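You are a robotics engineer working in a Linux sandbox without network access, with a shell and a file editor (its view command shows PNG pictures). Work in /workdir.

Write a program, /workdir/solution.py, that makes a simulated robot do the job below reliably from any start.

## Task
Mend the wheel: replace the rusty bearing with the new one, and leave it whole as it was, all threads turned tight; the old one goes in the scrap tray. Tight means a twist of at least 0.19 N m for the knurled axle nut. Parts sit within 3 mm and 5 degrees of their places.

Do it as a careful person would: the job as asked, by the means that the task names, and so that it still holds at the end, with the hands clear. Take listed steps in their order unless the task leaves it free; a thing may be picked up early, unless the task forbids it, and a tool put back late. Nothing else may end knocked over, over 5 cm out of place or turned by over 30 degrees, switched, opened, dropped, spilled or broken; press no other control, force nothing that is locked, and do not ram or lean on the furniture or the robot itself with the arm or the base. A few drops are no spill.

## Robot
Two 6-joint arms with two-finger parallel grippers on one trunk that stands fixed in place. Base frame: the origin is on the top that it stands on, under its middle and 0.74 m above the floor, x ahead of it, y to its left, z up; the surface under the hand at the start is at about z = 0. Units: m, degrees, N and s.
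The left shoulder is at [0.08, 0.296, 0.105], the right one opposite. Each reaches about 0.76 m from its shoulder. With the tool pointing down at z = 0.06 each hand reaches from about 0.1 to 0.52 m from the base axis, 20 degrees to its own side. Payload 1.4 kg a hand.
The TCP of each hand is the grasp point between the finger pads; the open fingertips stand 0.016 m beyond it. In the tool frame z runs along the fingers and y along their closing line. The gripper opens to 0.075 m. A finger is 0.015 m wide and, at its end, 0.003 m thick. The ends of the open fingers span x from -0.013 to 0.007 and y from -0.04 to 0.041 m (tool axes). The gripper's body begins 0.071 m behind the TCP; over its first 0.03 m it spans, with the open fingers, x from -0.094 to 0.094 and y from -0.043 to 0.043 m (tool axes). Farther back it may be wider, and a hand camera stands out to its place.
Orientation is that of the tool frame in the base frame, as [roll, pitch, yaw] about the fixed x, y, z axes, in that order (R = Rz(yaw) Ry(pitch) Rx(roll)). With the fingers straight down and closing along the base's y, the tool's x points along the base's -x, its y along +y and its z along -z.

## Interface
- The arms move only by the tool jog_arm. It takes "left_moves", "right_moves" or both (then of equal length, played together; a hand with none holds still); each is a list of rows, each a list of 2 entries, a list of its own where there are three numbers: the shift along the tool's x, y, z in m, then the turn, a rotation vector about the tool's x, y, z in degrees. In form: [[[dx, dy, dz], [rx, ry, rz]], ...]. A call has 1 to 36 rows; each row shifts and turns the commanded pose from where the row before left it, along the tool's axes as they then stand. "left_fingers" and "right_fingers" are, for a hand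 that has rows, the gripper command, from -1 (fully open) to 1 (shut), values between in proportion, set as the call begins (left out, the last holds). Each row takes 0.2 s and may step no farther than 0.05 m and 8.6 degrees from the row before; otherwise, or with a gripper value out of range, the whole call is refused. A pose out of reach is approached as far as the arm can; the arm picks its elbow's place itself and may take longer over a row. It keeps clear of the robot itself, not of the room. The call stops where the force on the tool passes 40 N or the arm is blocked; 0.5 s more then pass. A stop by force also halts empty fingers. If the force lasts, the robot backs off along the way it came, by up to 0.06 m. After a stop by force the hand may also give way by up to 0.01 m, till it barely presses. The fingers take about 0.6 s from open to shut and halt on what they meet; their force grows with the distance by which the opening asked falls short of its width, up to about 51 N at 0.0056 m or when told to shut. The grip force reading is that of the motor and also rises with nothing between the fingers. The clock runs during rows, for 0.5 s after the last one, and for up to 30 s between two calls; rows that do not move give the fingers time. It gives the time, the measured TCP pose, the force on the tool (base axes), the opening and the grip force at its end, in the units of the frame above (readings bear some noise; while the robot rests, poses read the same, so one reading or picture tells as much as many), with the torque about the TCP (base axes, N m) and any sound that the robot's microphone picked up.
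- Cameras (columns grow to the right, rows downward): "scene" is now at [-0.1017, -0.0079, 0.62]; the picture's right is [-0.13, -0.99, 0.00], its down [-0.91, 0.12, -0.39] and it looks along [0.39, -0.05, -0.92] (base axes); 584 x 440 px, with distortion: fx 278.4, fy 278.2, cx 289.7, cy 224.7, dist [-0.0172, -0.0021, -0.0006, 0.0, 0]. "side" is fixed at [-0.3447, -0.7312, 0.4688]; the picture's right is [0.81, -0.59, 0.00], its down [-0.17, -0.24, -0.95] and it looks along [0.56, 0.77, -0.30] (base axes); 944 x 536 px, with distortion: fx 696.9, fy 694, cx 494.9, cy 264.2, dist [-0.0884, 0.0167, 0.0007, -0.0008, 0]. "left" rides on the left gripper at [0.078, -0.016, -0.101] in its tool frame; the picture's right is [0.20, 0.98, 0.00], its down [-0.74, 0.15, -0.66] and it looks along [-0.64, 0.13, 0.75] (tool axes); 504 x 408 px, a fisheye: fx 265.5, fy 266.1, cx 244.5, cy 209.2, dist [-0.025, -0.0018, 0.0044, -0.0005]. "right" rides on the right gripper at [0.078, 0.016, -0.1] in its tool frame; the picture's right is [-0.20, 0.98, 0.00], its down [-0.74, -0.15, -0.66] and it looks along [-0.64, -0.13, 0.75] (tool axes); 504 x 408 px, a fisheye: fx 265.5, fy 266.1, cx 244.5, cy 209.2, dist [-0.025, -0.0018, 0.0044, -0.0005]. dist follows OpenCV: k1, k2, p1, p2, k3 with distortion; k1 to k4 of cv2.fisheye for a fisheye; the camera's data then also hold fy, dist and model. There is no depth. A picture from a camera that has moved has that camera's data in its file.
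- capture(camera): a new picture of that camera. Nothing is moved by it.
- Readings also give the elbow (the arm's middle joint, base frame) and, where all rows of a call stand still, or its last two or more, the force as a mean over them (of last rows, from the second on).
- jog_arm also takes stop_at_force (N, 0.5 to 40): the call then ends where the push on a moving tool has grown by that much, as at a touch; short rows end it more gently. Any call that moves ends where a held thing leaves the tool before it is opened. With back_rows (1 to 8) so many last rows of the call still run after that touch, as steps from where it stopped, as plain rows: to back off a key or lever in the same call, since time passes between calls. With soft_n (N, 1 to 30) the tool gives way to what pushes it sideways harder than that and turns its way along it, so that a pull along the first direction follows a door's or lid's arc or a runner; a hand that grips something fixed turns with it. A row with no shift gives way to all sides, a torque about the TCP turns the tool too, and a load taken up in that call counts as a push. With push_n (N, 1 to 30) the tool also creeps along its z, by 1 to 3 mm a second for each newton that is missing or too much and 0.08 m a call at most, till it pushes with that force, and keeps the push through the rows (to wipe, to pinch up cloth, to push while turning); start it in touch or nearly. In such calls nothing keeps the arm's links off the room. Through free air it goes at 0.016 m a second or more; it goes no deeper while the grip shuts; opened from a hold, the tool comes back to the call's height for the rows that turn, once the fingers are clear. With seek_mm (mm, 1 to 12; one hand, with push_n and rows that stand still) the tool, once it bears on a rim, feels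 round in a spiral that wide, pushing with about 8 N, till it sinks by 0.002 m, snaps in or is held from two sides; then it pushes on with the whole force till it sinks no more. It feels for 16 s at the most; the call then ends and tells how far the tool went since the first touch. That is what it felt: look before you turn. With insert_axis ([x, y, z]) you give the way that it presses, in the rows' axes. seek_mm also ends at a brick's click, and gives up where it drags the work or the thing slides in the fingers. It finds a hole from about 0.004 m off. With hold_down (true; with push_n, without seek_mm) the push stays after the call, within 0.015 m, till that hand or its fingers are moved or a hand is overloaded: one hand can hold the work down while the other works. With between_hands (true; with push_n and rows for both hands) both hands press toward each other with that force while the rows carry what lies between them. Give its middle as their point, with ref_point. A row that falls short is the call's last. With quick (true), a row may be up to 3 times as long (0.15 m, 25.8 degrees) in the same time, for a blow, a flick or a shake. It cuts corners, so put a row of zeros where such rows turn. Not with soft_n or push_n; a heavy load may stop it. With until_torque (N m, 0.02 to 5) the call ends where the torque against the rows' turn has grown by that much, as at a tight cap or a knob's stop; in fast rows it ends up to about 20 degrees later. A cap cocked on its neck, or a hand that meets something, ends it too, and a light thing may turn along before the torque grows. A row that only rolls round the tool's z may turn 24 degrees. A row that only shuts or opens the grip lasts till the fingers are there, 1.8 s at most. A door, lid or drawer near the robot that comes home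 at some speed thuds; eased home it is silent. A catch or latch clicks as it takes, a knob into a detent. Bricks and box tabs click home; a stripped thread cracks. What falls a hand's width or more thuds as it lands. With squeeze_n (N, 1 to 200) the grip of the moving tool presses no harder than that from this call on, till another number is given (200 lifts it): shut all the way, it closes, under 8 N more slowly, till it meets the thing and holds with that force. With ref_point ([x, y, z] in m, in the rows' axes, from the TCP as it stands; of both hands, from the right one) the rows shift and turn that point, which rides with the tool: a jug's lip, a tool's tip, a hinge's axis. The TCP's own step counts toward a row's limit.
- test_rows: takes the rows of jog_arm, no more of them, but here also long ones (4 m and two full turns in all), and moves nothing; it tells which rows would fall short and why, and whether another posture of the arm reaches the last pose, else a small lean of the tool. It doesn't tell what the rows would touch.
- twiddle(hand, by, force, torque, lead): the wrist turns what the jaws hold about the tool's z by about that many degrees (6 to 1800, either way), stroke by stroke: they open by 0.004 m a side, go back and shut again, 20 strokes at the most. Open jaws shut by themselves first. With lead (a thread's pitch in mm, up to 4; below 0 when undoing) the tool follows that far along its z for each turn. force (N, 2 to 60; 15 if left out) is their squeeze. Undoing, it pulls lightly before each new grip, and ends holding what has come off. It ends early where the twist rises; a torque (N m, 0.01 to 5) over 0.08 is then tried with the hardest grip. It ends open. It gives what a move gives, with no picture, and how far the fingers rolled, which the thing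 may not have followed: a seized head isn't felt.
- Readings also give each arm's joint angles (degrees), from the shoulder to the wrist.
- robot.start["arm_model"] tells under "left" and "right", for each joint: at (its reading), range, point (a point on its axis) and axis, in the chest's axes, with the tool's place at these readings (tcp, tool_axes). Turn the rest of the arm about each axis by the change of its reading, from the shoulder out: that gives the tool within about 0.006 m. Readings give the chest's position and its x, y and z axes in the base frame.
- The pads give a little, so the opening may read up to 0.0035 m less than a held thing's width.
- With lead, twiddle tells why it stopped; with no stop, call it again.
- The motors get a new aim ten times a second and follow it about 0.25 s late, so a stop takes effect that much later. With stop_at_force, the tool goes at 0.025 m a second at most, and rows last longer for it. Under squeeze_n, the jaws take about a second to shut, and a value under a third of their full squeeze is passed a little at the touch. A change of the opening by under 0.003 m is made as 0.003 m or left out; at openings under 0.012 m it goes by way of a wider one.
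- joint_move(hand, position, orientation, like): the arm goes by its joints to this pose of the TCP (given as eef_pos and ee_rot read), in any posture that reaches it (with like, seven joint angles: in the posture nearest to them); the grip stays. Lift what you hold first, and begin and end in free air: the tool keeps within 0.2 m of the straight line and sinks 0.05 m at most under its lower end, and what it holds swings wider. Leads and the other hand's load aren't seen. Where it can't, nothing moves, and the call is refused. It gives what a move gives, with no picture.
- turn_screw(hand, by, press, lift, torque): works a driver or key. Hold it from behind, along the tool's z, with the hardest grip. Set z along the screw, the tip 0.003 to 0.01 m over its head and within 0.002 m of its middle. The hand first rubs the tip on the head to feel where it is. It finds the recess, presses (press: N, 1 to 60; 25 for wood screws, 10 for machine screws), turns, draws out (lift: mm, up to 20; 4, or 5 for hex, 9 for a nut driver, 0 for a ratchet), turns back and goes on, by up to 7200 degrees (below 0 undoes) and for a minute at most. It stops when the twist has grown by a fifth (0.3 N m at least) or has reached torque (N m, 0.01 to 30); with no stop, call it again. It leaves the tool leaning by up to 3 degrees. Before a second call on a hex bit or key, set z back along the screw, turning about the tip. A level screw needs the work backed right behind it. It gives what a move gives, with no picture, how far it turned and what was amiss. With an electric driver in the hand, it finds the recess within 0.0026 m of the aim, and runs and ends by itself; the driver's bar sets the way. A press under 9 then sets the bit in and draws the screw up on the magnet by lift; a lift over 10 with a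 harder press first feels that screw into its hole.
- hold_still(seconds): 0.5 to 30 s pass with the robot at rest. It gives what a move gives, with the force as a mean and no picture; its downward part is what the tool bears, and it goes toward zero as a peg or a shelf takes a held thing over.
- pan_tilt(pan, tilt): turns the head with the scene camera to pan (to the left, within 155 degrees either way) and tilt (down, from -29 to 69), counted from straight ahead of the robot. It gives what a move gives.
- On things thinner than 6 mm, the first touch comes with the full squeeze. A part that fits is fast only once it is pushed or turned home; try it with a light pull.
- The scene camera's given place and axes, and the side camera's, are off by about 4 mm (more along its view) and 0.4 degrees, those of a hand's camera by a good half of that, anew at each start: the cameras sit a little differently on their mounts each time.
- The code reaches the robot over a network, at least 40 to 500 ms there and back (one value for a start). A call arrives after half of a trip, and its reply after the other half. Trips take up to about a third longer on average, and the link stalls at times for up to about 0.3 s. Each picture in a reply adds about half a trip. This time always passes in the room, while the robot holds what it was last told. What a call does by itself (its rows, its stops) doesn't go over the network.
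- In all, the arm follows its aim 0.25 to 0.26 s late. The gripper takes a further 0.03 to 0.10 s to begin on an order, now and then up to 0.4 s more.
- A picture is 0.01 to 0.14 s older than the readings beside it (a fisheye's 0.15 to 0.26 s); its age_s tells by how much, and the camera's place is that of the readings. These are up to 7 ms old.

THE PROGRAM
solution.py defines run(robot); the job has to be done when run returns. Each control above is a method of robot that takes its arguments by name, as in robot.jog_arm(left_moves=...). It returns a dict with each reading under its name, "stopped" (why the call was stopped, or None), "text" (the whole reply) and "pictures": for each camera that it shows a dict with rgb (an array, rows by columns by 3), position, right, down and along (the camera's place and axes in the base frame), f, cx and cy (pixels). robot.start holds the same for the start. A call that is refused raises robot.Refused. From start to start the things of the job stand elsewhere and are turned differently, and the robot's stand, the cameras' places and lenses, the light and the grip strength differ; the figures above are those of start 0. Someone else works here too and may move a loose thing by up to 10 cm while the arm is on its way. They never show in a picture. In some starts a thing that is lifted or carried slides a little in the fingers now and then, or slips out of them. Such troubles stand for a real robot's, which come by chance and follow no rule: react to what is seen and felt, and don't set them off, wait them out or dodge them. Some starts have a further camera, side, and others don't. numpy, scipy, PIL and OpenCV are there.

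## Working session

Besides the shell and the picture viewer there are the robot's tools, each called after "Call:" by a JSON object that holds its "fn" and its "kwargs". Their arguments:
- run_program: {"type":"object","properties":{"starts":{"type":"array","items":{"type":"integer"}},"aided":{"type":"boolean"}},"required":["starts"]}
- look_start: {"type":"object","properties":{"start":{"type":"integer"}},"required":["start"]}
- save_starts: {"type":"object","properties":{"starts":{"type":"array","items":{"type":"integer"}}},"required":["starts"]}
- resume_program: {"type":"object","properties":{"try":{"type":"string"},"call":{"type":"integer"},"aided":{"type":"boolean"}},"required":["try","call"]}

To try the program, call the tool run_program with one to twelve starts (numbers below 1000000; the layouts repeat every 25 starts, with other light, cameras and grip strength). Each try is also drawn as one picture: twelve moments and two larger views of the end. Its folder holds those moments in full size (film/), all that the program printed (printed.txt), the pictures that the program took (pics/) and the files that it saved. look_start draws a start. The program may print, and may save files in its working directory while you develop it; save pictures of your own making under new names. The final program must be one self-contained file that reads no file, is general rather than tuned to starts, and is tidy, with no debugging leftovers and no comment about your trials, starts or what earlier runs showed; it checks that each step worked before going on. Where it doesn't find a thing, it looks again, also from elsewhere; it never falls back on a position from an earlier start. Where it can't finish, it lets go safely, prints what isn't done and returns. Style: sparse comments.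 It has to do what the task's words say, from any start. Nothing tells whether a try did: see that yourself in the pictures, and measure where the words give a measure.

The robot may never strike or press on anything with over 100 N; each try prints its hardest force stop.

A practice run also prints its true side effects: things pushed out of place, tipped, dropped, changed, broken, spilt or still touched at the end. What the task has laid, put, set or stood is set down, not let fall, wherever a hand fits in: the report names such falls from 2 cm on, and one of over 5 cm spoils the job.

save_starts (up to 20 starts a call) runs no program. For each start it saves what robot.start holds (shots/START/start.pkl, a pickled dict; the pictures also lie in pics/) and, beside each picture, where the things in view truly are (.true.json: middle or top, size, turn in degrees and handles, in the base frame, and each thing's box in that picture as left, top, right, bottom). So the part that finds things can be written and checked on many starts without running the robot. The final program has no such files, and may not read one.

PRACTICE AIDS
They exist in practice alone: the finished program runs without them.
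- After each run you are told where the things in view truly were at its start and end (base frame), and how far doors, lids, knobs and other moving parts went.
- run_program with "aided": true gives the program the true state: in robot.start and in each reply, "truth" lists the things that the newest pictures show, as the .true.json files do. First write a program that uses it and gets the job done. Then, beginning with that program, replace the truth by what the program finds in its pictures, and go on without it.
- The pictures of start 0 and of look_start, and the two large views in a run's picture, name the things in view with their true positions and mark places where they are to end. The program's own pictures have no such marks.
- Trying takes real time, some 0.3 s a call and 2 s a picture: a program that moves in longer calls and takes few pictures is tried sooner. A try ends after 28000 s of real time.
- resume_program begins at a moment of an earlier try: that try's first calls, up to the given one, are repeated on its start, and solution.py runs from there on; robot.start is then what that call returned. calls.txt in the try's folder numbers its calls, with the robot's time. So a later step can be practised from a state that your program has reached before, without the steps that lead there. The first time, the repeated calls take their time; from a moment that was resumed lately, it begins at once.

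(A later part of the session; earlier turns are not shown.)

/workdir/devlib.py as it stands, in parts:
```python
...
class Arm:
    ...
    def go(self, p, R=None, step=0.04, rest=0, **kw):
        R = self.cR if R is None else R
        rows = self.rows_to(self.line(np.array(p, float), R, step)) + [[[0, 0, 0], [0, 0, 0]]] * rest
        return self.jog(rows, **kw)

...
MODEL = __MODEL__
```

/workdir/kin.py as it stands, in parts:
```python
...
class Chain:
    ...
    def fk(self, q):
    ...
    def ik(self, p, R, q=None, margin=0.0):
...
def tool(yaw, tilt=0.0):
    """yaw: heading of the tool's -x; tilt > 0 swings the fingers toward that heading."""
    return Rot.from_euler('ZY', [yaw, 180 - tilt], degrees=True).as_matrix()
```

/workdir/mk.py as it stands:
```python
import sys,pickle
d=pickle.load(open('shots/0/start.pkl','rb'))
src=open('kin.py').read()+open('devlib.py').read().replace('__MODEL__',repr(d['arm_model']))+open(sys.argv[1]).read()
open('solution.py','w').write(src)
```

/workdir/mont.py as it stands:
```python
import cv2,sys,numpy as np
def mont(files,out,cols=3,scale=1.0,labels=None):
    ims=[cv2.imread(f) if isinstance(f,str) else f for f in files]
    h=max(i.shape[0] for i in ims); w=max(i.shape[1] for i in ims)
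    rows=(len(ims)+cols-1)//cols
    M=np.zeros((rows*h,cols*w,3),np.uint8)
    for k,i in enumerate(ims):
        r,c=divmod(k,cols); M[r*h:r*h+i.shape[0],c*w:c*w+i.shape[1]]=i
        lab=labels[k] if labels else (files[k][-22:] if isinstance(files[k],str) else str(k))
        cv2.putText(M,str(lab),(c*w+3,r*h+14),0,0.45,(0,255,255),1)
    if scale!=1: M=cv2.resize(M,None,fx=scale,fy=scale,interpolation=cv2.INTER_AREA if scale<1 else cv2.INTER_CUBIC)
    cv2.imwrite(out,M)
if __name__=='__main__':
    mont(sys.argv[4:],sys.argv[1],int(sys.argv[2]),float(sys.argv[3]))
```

Call:
{"fn": "run_program", "kwargs": {"starts": [0], "aided": true}}

```text
start 0: the program ran to its end; ended at 54 s after 62 calls; force stops 0; side effects: none; picture: runs/004_start0/film.png
truly, at the start (base frame, m): bearing middle [0.041, -0.127, 0.008], turned -161.0 degrees; sack truck wheel middle [0.165, 0.05, 0.071], turned -90.0 degrees; bearing middle [0.165, 0.05, 0.1], turned -90.0 degrees; spacer collar middle [0.165, 0.05, 0.113], turned -90.0 degrees; knurled axle nut middle [0.165, 0.05, 0.127], turned -90.0 degrees; hub cap middle [0.165, 0.05, 0.144], turned -90.0 degrees; scrap tray inside top [0.26, -0.22, 0.004], turned -90.0 degrees; leaflet middle [0.398, 0.096, 0.133], turned -91.0 degrees; scrap tray middle [0.26, -0.22, 0.018], turned -90.0 degrees; deadbolt middle [0.665, -0.01, 0.01], turned -11.0 degrees
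truly, at the end (base frame, m): bearing middle [0.041, -0.127, 0.008], turned -161.0 degrees; sack truck wheel middle [0.165, 0.05, 0.071], turned -90.0 degrees; bearing middle [0.165, 0.05, 0.1], turned -90.0 degrees; spacer collar middle [0.165, 0.05, 0.113], turned -90.0 degrees; knurled axle nut middle [0.165, 0.05, 0.127], turned -90.0 degrees; hub cap middle [0.165, 0.05, 0.144], turned -90.0 degrees; scrap tray inside top [0.26, -0.22, 0.004], turned -90.0 degrees; scrap tray middle [0.26, -0.22, 0.018], turned -90.0 degrees; leaflet middle [0.398, 0.096, 0.133], turned -91.0 degrees
-0.1] F=[-0.2  4.5 -4.1] M=[ 0.    0.09 -0.06] gap=0.0749 g=0.1 
[0, 0, 1]1 t=32.9 p=[161.3  52.7 200.4] e=[-1.7  4.7 -2.6] eR=[ 0.3  0.3 -0.2] F=[-1.5  4.8 -5.1] M=[-0.02  0.03 -0.05] gap=0.0749 g=0.2 
[0, 0, 1]1 t=33.8 p=[161.7  51.6 201.4] e=[-1.3  3.6 -2.6] eR=[ 0.1  0.3 -0.2] F=[-0.8  4.7 -5.8] M=[-0.05  0.03 -0.07] gap=0.0749 g=0.0 
[0, 0, 1]1 t=34.6 p=[162.4  50.6 202.5] e=[-0.6  2.6 -2.5] eR=[-0.1  0.2 -0.2] F=[-1.7  5.2 -5. ] M=[-0.1  -0.02 -0.06] gap=0.0749 g=0.0 
[0, 0, 1]1 t=35.4 p=[162.4  49.8 203.7] e=[-0.6  1.8 -2.3] eR=[-0.3  0.1 -0.2] F=[-0.3  4.4 -5.8] M=[-0.08  0.03 -0.08] gap=0.0749 g=0.1 
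[0, 0, 1]-1 t=36.3 p=[162.4  49.7 203.7] e=[-0.6  1.7 -1.3] eR=[-0.3  0.1 -0.2] F=[-0.7  4.1 -4.4] M=[-0.06  0.03 -0.04] gap=0.0749 g=0.1 
[0, 0, 1]-1 t=37.1 p=[162.4  49.7 203.8] e=[-0.6  1.7 -0.2] eR=[-0.3  0.1 -0.2] F=[ 0.2  2.9 -2.8] M=[-0.04  0.02 -0.07] gap=0.0749 g=0.0 
[0, 0, 1]-1 t=37.9 p=[162.3  49.6 203.8] e=[-0.7  1.6  0.8] eR=[-0.3  0.1 -0.3] F=[ 0.9  0.5 -0.3] M=[-0.01  0.09 -0.05] gap=0.0749 g=0.1 
[0, 0, 1]-1 t=38.7 p=[162.2  49.6 203.7] e=[-0.8  1.6  1.7] eR=[-0.3  0.1 -0.3] F=[0.9 0.8 0.4] M=[ 0.    0.05 -0.07] gap=0.0749 g=0.1 
[0, 0, 1]-1 t=39.6 p=[162.2  49.6 203.7] e=[-0.8  1.6  2.7] eR=[-0.3  0.1 -0.3] F=[ 1.3 -0.3  1.8] M=[ 0.03  0.06 -0.06] gap=0.0749 g=0.1 
[0, 0, 1]-1 t=40.4 p=[162.2  49.6 203.6] e=[-0.8  1.6  3.6] eR=[-0.3  0.1 -0.3] F=[ 1.1 -0.1  2.2] M=[ 0.05  0.07 -0.08] gap=0.0749 g=0.1 
[0, 0, 1]-1 t=41.2 p=[162.2  49.7 203. ] e=[-0.8  1.7  4. ] eR=[-0.3  0.1 -0.3] F=[ 0.5 -1.   3.9] M=[ 0.06  0.06 -0.04] gap=0.0749 g=0.1 
[0, 0, 1]-1 t=42.0 p=[162.2  49.7 202.1] e=[-0.8  1.7  4.1] eR=[-0.2  0.1 -0.3] F=[ 2.  -0.8  4.6] M=[ 0.07  0.08 -0.02] gap=0.0749 g=0.0 
 t=43.3 p=[165.3  46.1 172.5] e=[ 0.3 -3.9 -2.5] eR=[-1.3 -0.8 -0.3] F=[-2.3  5.2 -5.4] M=[-0.05 -0.02  0.06] gap=0.0749 g=0.1 
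 t=45.2 p=[ 298.4 -300.4  161. ] e=[-1.6 -0.4  1. ] eR=[-0.5  0.8 -0.9] F=[3.2 1.4 3.4] M=[-0.04  0.09 -0.03] gap=0.0749 g=0.0 
 t=47.9 p=[ 298.6 -127.5  158.7] e=[-1.4 -7.5 -1.3] eR=[-1.5  0.9 -2.4] F=[-2.4 -2.  -0.8] M=[-0.13  0.06 -0.1 ] gap=0.0749 g=0.0 
 t=49.1 p=[ 286.9 -102.3  197.1] e=[ 6.9 -2.3 -2.9] eR=[-1.  -1.  -2.8] F=[-3.8 -1.  -3.5] M=[-0.1  -0.07 -0.07] gap=0.0749 g=0.0 
 t=50.4 p=[168.5  83.1 177.4] e=[ 3.5 -6.9  2.4] eR=[-0.1 -0.5  0.5] F=[ 0.2 -3.7  3.2] M=[-0.1  -0.04  0.05] gap=0.0749 g=0.1 
 t=53.6 p=[167.5  87.  174. ] e=[ 2.5 -3.  -1. ] eR=[-0.2 -0.6 -3. ] F=[ 2.  -4.5  2.8] M=[-0.04 -0.09 -0.06] gap=0.0749 g=0.1
```

```bash
cd /workdir; head -36 runs/004_start0/printed.txt | cut -c1-130; ls runs/004_start0/pics; python3 mont.py m.png 3 1 runs/004_start0/pics/0*[1-9]_{left,right}.png runs/004_start0/pics/0*[1-9]_scene.png; python3 mont.py m2.png 2 1  runs/004_start0/pics/0*[1-9]_side.png
```

```text
 t=1.2 p=[254.1 259.4 161.2] e=[ 4.1 -0.6  1.2] eR=[-1.  -0.7  1.6] F=[2.8 0.2 3.2] M=[-0.08 -0.12  0.08] gap=0.0749 g=0.1 
 t=3.6 p=[202.7 201.9 195.2] e=[ 2.7  1.9 -4.8] eR=[0.9 0.5 2.3] F=[ 0.8  1.6 -4.2] M=[ 0.03 -0.06  0.09] gap=0.0749 g=0.0 
 t=5.1 p=[161.2  57.7 196.9] e=[-3.8  7.7 -3.1] eR=[ 1.1  0.8 -2. ] F=[ 0.   3.  -3.7] M=[ 0.09  0.06 -0.07] gap=0.0749 g=0.2 
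still t=6.1 p=[162.   56.6 197.5] e=[-3.   6.6 -2.5] eR=[ 0.8  0.6 -0.3] F=[-0.8  5.  -5. ] M=[ 0.03  0.08 -0.07] gap=0.0749 g=0.0
still t=6.9 p=[162.   56.5 197.6] e=[-3.   6.5 -2.4] eR=[ 0.8  0.6 -0.3] F=[-1.2  5.2 -5.2] M=[ 0.07  0.08 -0.07] gap=0.0749 g=0.0
still t=7.7 p=[162.   56.4 197.7] e=[-3.   6.4 -2.3] eR=[ 0.8  0.6 -0.3] F=[-1.1  4.8 -4.8] M=[ 0.03  0.07 -0.07] gap=0.0749 g=0.0
[1, 0, 0]1 t=8.5 p=[162.1  55.9 197.8] e=[-3.9  5.9 -2.2] eR=[ 0.8  0.6 -0.3] F=[-1.2  4.9 -5. ] M=[ 0.04  0.07 -0.07] gap=0.0749 
[1, 0, 0]1 t=9.3 p=[162.2  55.9 197.9] e=[-4.8  5.9 -2.1] eR=[ 0.8  0.6 -0.3] F=[-0.6  4.  -3.9] M=[ 0.04  0.05 -0.06] gap=0.0749 
[1, 0, 0]1 t=10.1 p=[163.5  55.8 198.1] e=[-4.5  5.8 -1.9] eR=[ 0.8  0.6 -0.2] F=[-2.3  5.1 -4.7] M=[0.05 0.04 0.01] gap=0.0749 g=
[1, 0, 0]1 t=10.9 p=[163.9  55.5 197.9] e=[-5.1  5.5 -2.1] eR=[ 0.8  0.6 -0.1] F=[-3.   4.2 -4.9] M=[ 0.08  0.07 -0.02] gap=0.0749
[1, 0, 0]1 t=11.7 p=[164.   55.4 198.1] e=[-6.   5.4 -1.9] eR=[ 0.8  0.6 -0.1] F=[-4.   3.3 -3.5] M=[0.08 0.07 0.02] gap=0.0749 g=
[1, 0, 0]1 t=12.6 p=[164.5  55.5 198.1] e=[-6.5  5.5 -1.9] eR=[ 0.8  0.6 -0. ] F=[-3.3  2.8 -4.4] M=[0.04 0.1  0.04] gap=0.0749 g=
[1, 0, 0]-1 t=13.4 p=[165.2  55.7 198. ] e=[-4.8  5.7 -2. ] eR=[ 0.8  0.6 -0.1] F=[-2.7  2.3 -2.7] M=[0.06 0.07 0.03] gap=0.0749 g
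[1, 0, 0]-1 t=14.2 p=[165.1  55.6 198.1] e=[-3.9  5.6 -1.9] eR=[ 0.8  0.6 -0.1] F=[-2.2  4.1 -4. ] M=[0.04 0.04 0.  ] gap=0.0749 g
[1, 0, 0]-1 t=15.0 p=[164.7  55.5 198.2] e=[-3.3  5.5 -1.8] eR=[ 0.8  0.6 -0.1] F=[-0.9  3.4 -3.3] M=[ 0.05  0.08 -0.01] gap=0.074
[1, 0, 0]-1 t=15.8 p=[164.1  54.8 198.4] e=[-2.9  4.8 -1.6] eR=[ 0.7  0.5 -0.3] F=[-1.   2.5 -1.6] M=[ 0.08  0.08 -0.07] gap=0.074
[1, 0, 0]-1 t=16.6 p=[164.   54.6 198.5] e=[-2.   4.6 -1.5] eR=[ 0.7  0.5 -0.3] F=[ 0.9  1.7 -0.9] M=[ 0.07  0.07 -0.05] gap=0.074
[1, 0, 0]-1 t=17.4 p=[163.8  54.6 198.6] e=[-1.2  4.6 -1.4] eR=[ 0.7  0.5 -0.1] F=[ 1.5  1.9 -0.8] M=[ 0.07  0.09 -0.05] gap=0.074
[1, 0, 0]-1 t=18.2 p=[163.6  54.5 198.6] e=[-0.4  4.5 -1.4] eR=[ 0.7  0.5 -0.1] F=[ 1.1  1.5 -1.4] M=[ 0.04  0.08 -0.07] gap=0.074
[1, 0, 0]-1 t=19.1 p=[162.2  53.9 198.7] e=[-0.8  3.9 -1.3] eR=[ 0.7  0.5 -0.1] F=[ 1.1  0.9 -0.2] M=[ 0.02  0.09 -0.07] gap=0.074
[0, 1, 0]1 t=19.9 p=[162.1  53.8 198.8] e=[-0.9  2.8 -1.2] eR=[ 0.7  0.5 -0.1] F=[1.7 0.9 0.5] M=[ 0.04  0.05 -0.07] gap=0.0749 g=
[0, 1, 0]1 t=20.7 p=[162.1  53.8 198.8] e=[-0.9  1.8 -1.2] eR=[ 0.7  0.5 -0.1] F=[ 1.6  0.6 -0.3] M=[ 0.04  0.06 -0.05] gap=0.0749
[0, 1, 0]1 t=21.5 p=[162.1  53.9 198.8] e=[-0.9  0.9 -1.2] eR=[ 0.7  0.5 -0.1] F=[ 2.2 -0.4  1.2] M=[ 0.    0.04 -0.06] gap=0.0749
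[0, 1, 0]1 t=22.3 p=[162.1  53.9 198.9] e=[-0.9 -0.1 -1.1] eR=[ 0.6  0.4 -0.1] F=[ 1.3 -2.   1.2] M=[ 0.01  0.02 -0.05] gap=0.0749
[0, 1, 0]1 t=23.1 p=[162.2  54.  198.9] e=[-0.8 -1.  -1.1] eR=[ 0.6  0.4 -0.1] F=[ 2.3 -2.4  3.4] M=[ 0.08  0.04 -0.03] gap=0.0749
[0, 1, 0]1 t=24.0 p=[162.2  54.2 199.1] e=[-0.8 -1.8 -0.9] eR=[ 0.6  0.4 -0.1] F=[ 2.3 -3.7  3.9] M=[ 0.01  0.04 -0.04] gap=0.0749
[0, 1, 0]-1 t=24.8 p=[162.5  54.3 199.1] e=[-0.5 -0.7 -0.9] eR=[ 0.6  0.4 -0.1] F=[ 1.  -2.5  3.5] M=[0.1  0.07 0.  ] gap=0.0749 g
[0, 1, 0]-1 t=25.6 p=[162.   54.2 199.1] e=[-1.   0.2 -0.9] eR=[ 0.6  0.4 -0.1] F=[ 1.9 -2.9  4.3] M=[ 0.08  0.05 -0.07] gap=0.074
[0, 1, 0]-1 t=26.4 p=[162.   54.1 199.1] e=[-1.   1.1 -0.9] eR=[ 0.6  0.4 -0.1] F=[ 1.9 -1.   0.5] M=[ 0.04  0.04 -0.04] gap=0.074
[0, 1, 0]-1 t=27.2 p=[161.9  54.  199. ] e=[-1.1  2.  -1. ] eR=[ 0.6  0.4 -0.2] F=[1.1 0.1 1.7] M=[ 0.05  0.07 -0.05] gap=0.0749 g
[0, 1, 0]-1 t=28.1 p=[161.9  54.  199. ] e=[-1.1  3.  -1. ] eR=[ 0.6  0.4 -0.2] F=[0.4 0.7 0.1] M=[ 0.06  0.03 -0.08] gap=0.0749 g
[0, 1, 0]-1 t=28.9 p=[161.8  54.  199. ] e=[-1.2  4.  -1. ] eR=[ 0.6  0.4 -0.2] F=[ 1.6  1.7 -0.2] M=[ 0.04  0.07 -0.09] gap=0.074
[0, 1, 0]-1 t=29.7 p=[161.7  54.  198.9] e=[-1.3  5.  -1.1] eR=[ 0.6  0.4 -0.1] F=[ 1.5  2.3 -1.1] M=[ 0.06  0.07 -0.07] gap=0.074
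[0, 1, 0]-1 t=30.5 p=[161.7  53.9 198.9] e=[-1.3  5.9 -1.1] eR=[ 0.6  0.4 -0.1] F=[ 0.1  2.8 -1.3] M=[ 0.05  0.07 -0.06] gap=0.074
[0, 0, 1]1 t=31.3 p=[161.7  53.8 198.9] e=[-1.3  5.8 -2.1] eR=[ 0.6  0.4 -0.1] F=[-0.4  5.  -4.1] M=[ 0.03  0.07 -0.06] gap=0.0749
[0, 0, 1]1 t=32.1 p=[160.9  53.4 198.8] e=[-2.1  5.4 -3.2] eR=[ 0.6  0.4 -0.1] F=[-0.2  4.5 -4.1] M=[ 0.    0.09 -0.06] gap=0.0749
000_left.json
000_left.png
000_right.json
000_right.png
000_scene.json
000_scene.png
000_side.json
000_side.png
005_left.json
005_left.png
058_left.json
058_left.png
063_right.json
063_right.png
064_side.json
064_side.png
065_scene.json
065_scene.png
068_left.json
068_left.png
069_side.json
069_side.png
070_scene.json
070_scene.png
```

View /workdir/m.png

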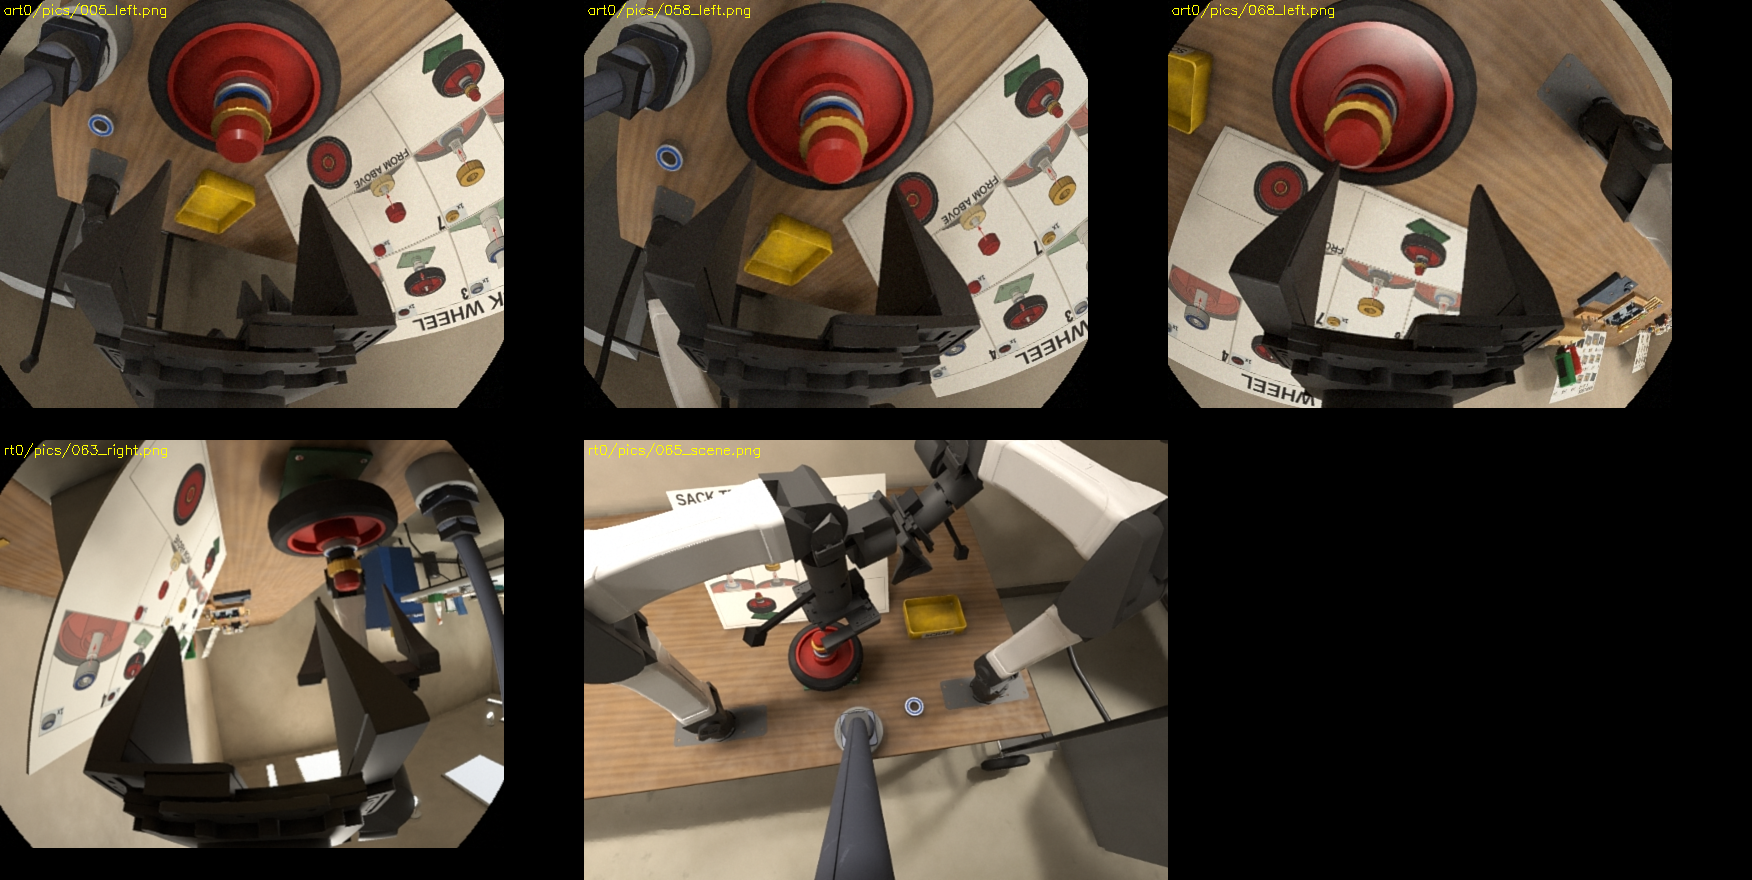

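View /workdir/m2.png

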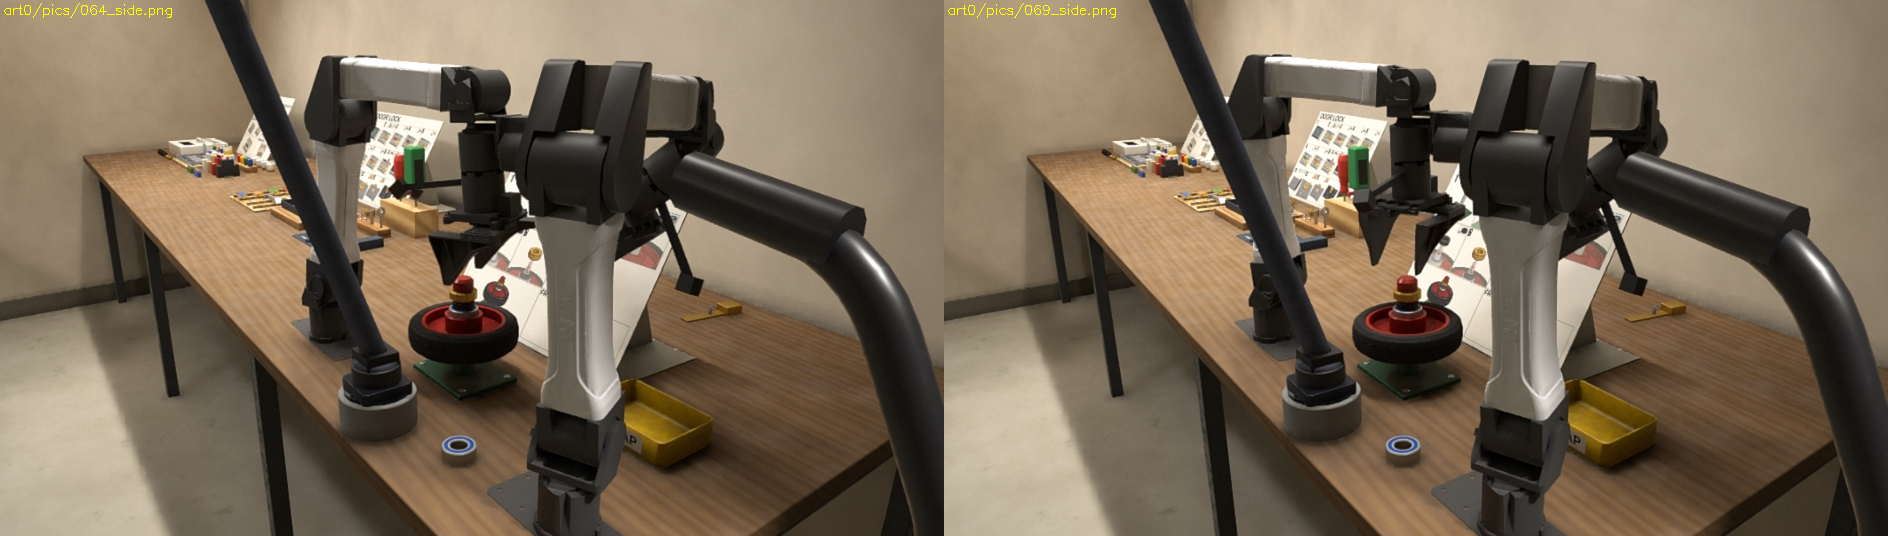

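```bash
cd /workdir; python3 - <<'E'
import cv2
from mont import mont
a=cv2.imread('runs/004_start0/pics/058_left.png')[0:200,135:360]
b=cv2.imread('runs/004_start0/pics/063_right.png')[0:200,230:455]
c=cv2.imread('shots/6/pics/000_scene.png')[10:180,140:375]
d=cv2.imread('runs/004_start0/pics/069_side.png')[220:410,380:600]
mont([cv2.resize(x,None,fx=4,fy=4,interpolation=cv2.INTER_CUBIC) for x in (a,b,c,d)],'m.png',2)
E
```

```text
(no output)
```

View /workdir/m.png

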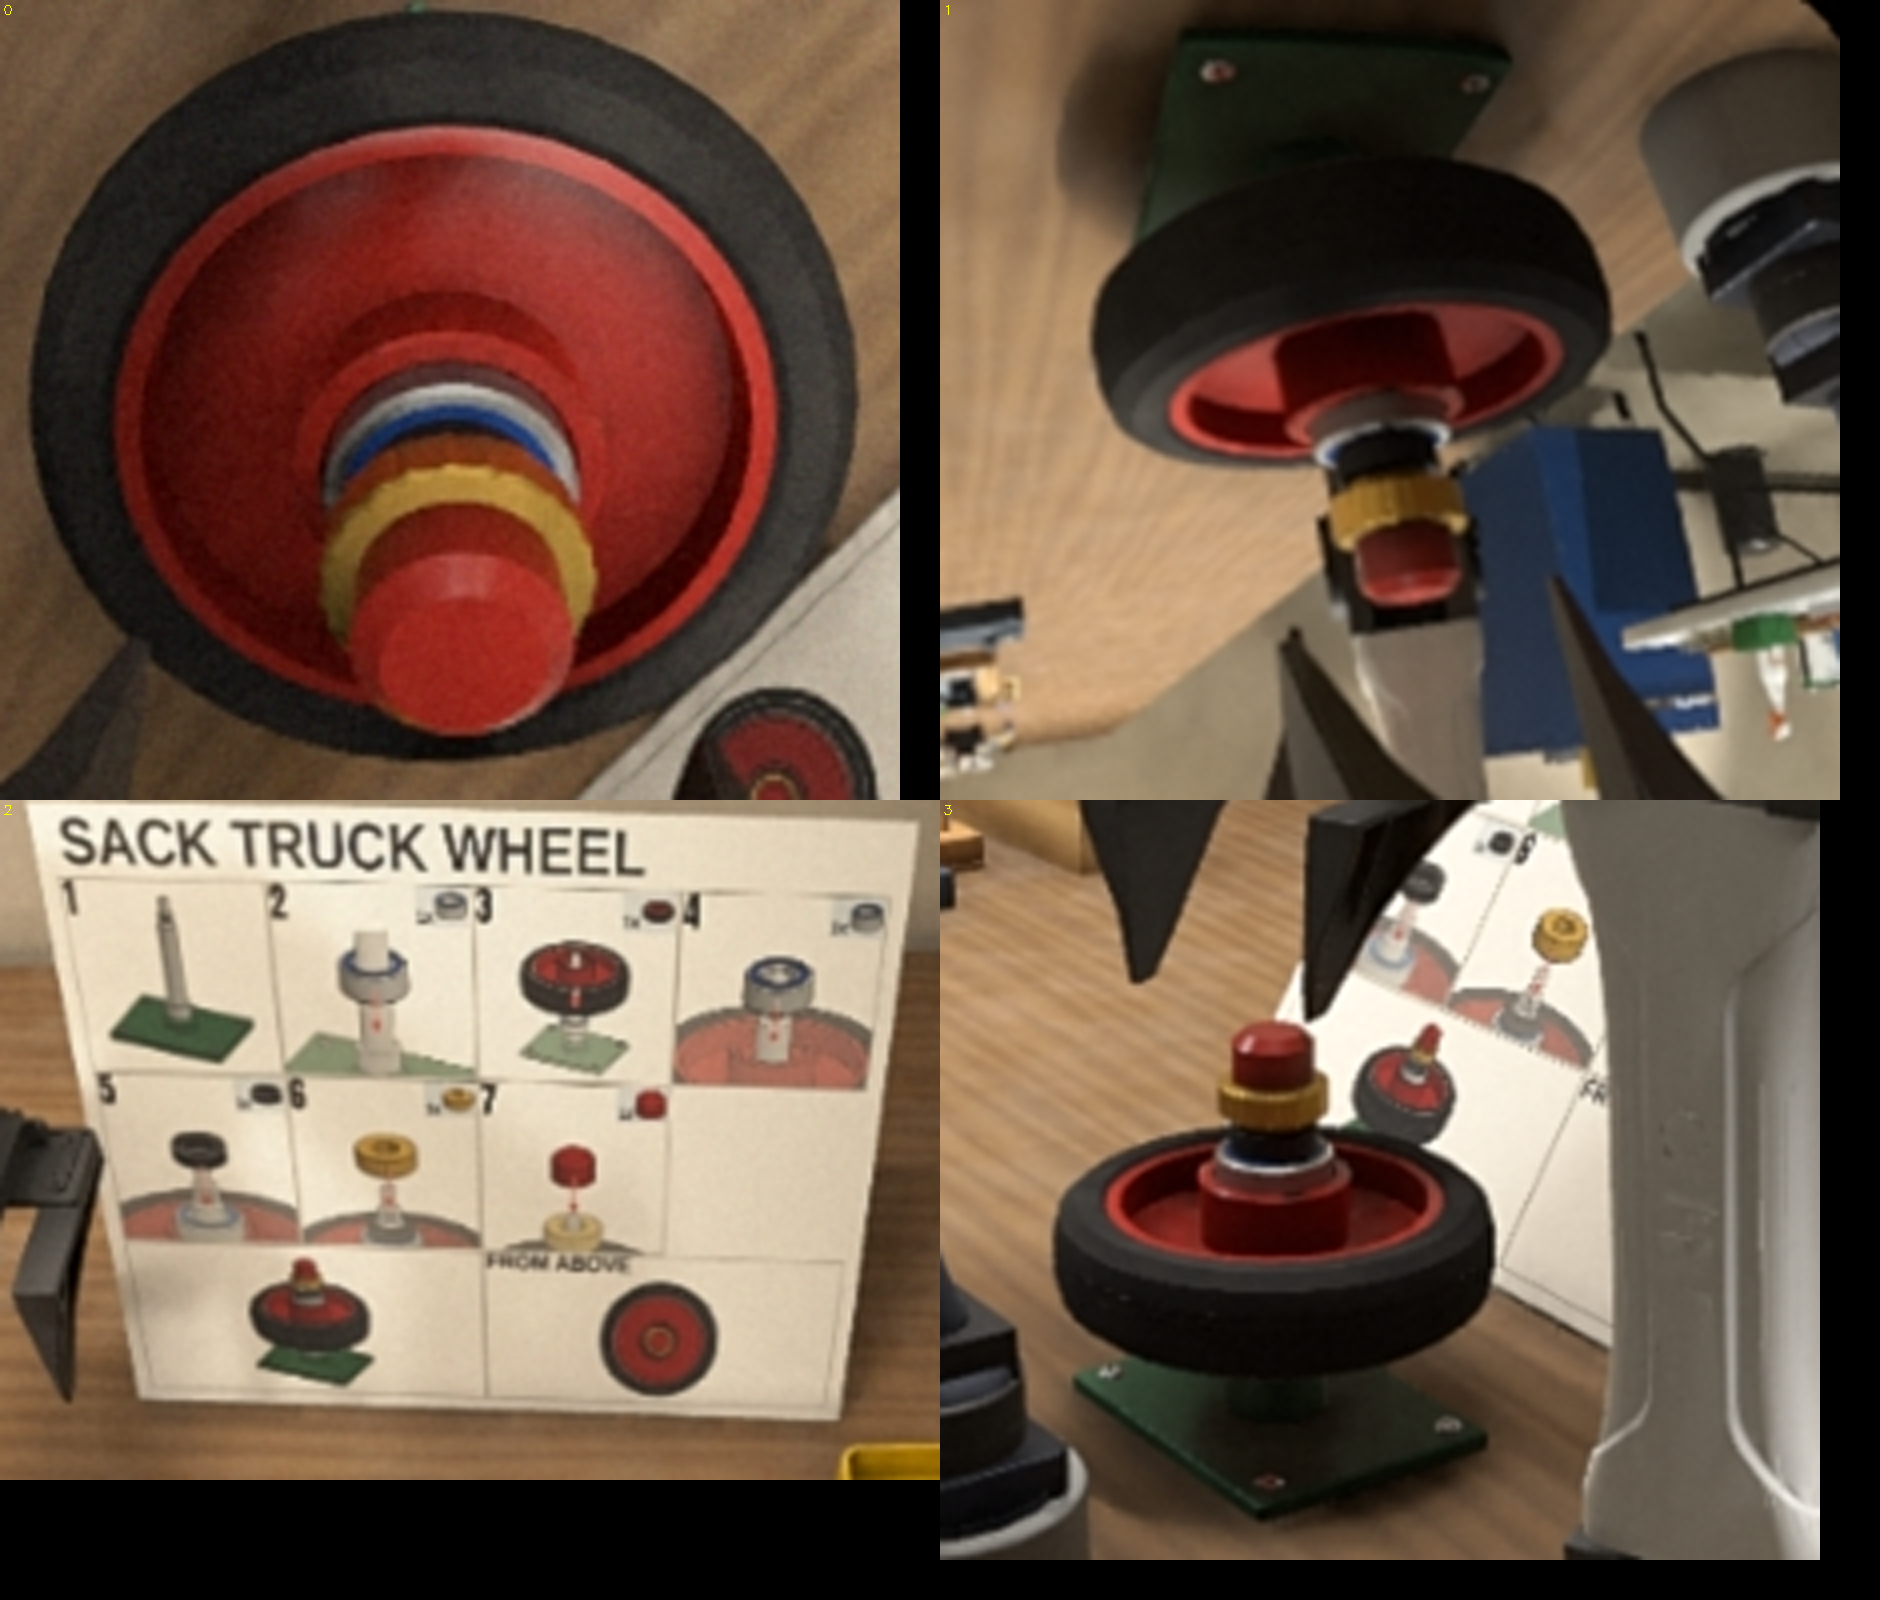

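```bash
cd /workdir; cat > e3.py <<'E'
def run(robot):
    log=[]
    L=Arm(robot,'left',MODEL['left']); Rr=Arm(robot,'right',MODEL['right'])
    W=np.array([0.165,0.05,0])
    def rec(A,pic=False):
        d=dict(hand=A.name,cp=A.cp.copy(),cR=A.cR.copy(),r={k:v for k,v in A.r.items() if k not in('truth','pictures')})
        if pic:
            r=robot.capture(camera=A.name); d['pic']=r['pictures'][A.name]; d['r2']={k:v for k,v in r.items() if k not in('truth','pictures')}
        log.append(d)
    rng=np.random.default_rng(0)
    for A in (L,Rr):
        s=1 if A is L else -1
        az=A.az(W)
        A.go([0.25,0.26*s,0.16],tool(-10*s,10),rest=3); rec(A)
        A.go([0.2,0.05+0.12*s,0.2],tool(az,20),rest=3); rec(A,True)
        poses=[(0.2,0,20),(0.2,0,35),(0.19,0,45),(0.19,0,12),(0.19,30,14),(0.19,-30,14),(0.2,0,20)] if A is L else [(0.2,0,20),(0.2,0,35),(0.19,0,45),(0.19,0,12),(0.2,0,20)]
        for z,dy,t in poses:
            A.go([0.165,0.05,z],tool(az+dy,t),rest=3); rec(A,True)
        if A is L:
            for dy in (0,40,80,40,0,-40,-80,0):
                A.go([0.165,0.05,0.172],tool(az+dy,1),rest=3); rec(A,True)
            A.go([0.165,0.05,0.21],tool(az,25),rest=3); rec(A,True)
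        q0=A.chain.ik(np.array([0.165,0.05,0.215]),tool(az,25))[0]
        for i in range(24):
            q=q0+np.radians(rng.uniform(-1,1,6)*(2 if i<16 else 1))
            p,R=A.chain.fk(q)[:2]
            A.go(p,R,rest=3); rec(A,i%4==0)
        A.go([0.2,0.05+0.17*s,0.2],tool(az,20),rest=3); rec(A)
        A.go([0.25,0.26*s,0.16],tool(-10*s,10),rest=3); rec(A)
    pickle.dump(log,open('log.pkl','wb'))
E
python3 mk.py e3.py
```

```text
(no output)
```

Call:
{"fn": "run_program", "kwargs": {"starts": [0,1,9]}}

```text
start 0: the program ran to its end; ended at 142 s after 112 calls; force stops 0; side effects: none; picture: runs/005_start0/film.png
truly, at the start (base frame, m): bearing middle [0.041, -0.127, 0.008], turned -161.0 degrees; sack truck wheel middle [0.165, 0.05, 0.071], turned -90.0 degrees; bearing middle [0.165, 0.05, 0.1], turned -90.0 degrees; spacer collar middle [0.165, 0.05, 0.113], turned -90.0 degrees; knurled axle nut middle [0.165, 0.05, 0.127], turned -90.0 degrees; hub cap middle [0.165, 0.05, 0.144], turned -90.0 degrees; scrap tray inside top [0.26, -0.22, 0.004], turned -90.0 degrees; leaflet middle [0.398, 0.096, 0.133], turned -91.0 degrees; scrap tray middle [0.26, -0.22, 0.018], turned -90.0 degrees; deadbolt middle [0.665, -0.01, 0.01], turned -11.0 degrees
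truly, at the end (base frame, m): bearing middle [0.041, -0.127, 0.008], turned -161.0 degrees; sack truck wheel middle [0.165, 0.05, 0.071], turned -90.0 degrees; bearing middle [0.165, 0.05, 0.1], turned -90.0 degrees; spacer collar middle [0.165, 0.05, 0.113], turned -90.0 degrees; knurled axle nut middle [0.165, 0.05, 0.127], turned -90.0 degrees; hub cap middle [0.165, 0.05, 0.144], turned -90.0 degrees; scrap tray inside top [0.26, -0.22, 0.004], turned -90.0 degrees; scrap tray middle [0.26, -0.22, 0.018], turned -90.0 degrees; leaflet middle [0.398, 0.096, 0.133], turned -91.0 degrees

start 1: the program ran to its end; ended at 137 s after 112 calls; force stops 0; side effects: none; picture: runs/005_start1/film.png
truly, at the start (base frame, m): bearing middle [0.114, -0.097, 0.008], turned 160.0 degrees; sack truck wheel middle [0.165, 0.05, 0.071], turned -90.0 degrees; bearing middle [0.165, 0.05, 0.1], turned -90.0 degrees; spacer collar middle [0.165, 0.05, 0.113], turned -90.0 degrees; knurled axle nut middle [0.165, 0.05, 0.127], turned -90.0 degrees; hub cap middle [0.165, 0.05, 0.144], turned -90.0 degrees; scrap tray inside top [0.26, -0.22, 0.004], turned -90.0 degrees; scrap tray middle [0.26, -0.22, 0.018], turned -90.0 degrees; leaflet middle [0.448, 0.114, 0.133], turned -80.0 degrees; deadbolt middle [0.665, -0.01, 0.01], turned -11.0 degrees
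truly, at the end (base frame, m): bearing middle [0.114, -0.097, 0.008], turned 160.0 degrees; sack truck wheel middle [0.165, 0.05, 0.071], turned -90.0 degrees; bearing middle [0.165, 0.05, 0.1], turned -90.0 degrees; spacer collar middle [0.165, 0.05, 0.113], turned -90.0 degrees; knurled axle nut middle [0.165, 0.05, 0.127], turned -90.0 degrees; hub cap middle [0.165, 0.05, 0.144], turned -90.0 degrees; scrap tray inside top [0.26, -0.22, 0.004], turned -90.0 degrees; scrap tray middle [0.26, -0.22, 0.018], turned -90.0 degrees; leaflet middle [0.448, 0.114, 0.133], turned -80.0 degrees

start 9: the program ran to its end; ended at 137 s after 112 calls; force stops 0; side effects: none; picture: runs/005_start9/film.png
truly, at the start (base frame, m): bearing middle [0.169, -0.07, 0.008], turned -69.0 degrees; sack truck wheel middle [0.165, 0.05, 0.071], turned -90.0 degrees; bearing middle [0.165, 0.05, 0.1], turned -90.0 degrees; spacer collar middle [0.165, 0.05, 0.113], turned -90.0 degrees; knurled axle nut middle [0.165, 0.05, 0.127], turned -90.0 degrees; hub cap middle [0.165, 0.05, 0.144], turned -90.0 degrees; scrap tray inside top [0.26, -0.22, 0.004], turned -90.0 degrees; scrap tray middle [0.26, -0.22, 0.018], turned -90.0 degrees; leaflet middle [0.436, 0.118, 0.133], turned -84.0 degrees; deadbolt middle [0.665, -0.01, 0.01], turned -11.0 degrees
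truly, at the end (base frame, m): bearing middle [0.169, -0.07, 0.008], turned -69.0 degrees; sack truck wheel middle [0.165, 0.05, 0.071], turned -90.0 degrees; bearing middle [0.165, 0.05, 0.1], turned -90.0 degrees; spacer collar middle [0.165, 0.05, 0.113], turned -90.0 degrees; knurled axle nut middle [0.165, 0.05, 0.127], turned -90.0 degrees; hub cap middle [0.165, 0.05, 0.144], turned -90.0 degrees; scrap tray inside top [0.26, -0.22, 0.004], turned -90.0 degrees; scrap tray middle [0.26, -0.22, 0.018], turned -90.0 degrees; leaflet middle [0.436, 0.118, 0.133], turned -84.0 degrees
```

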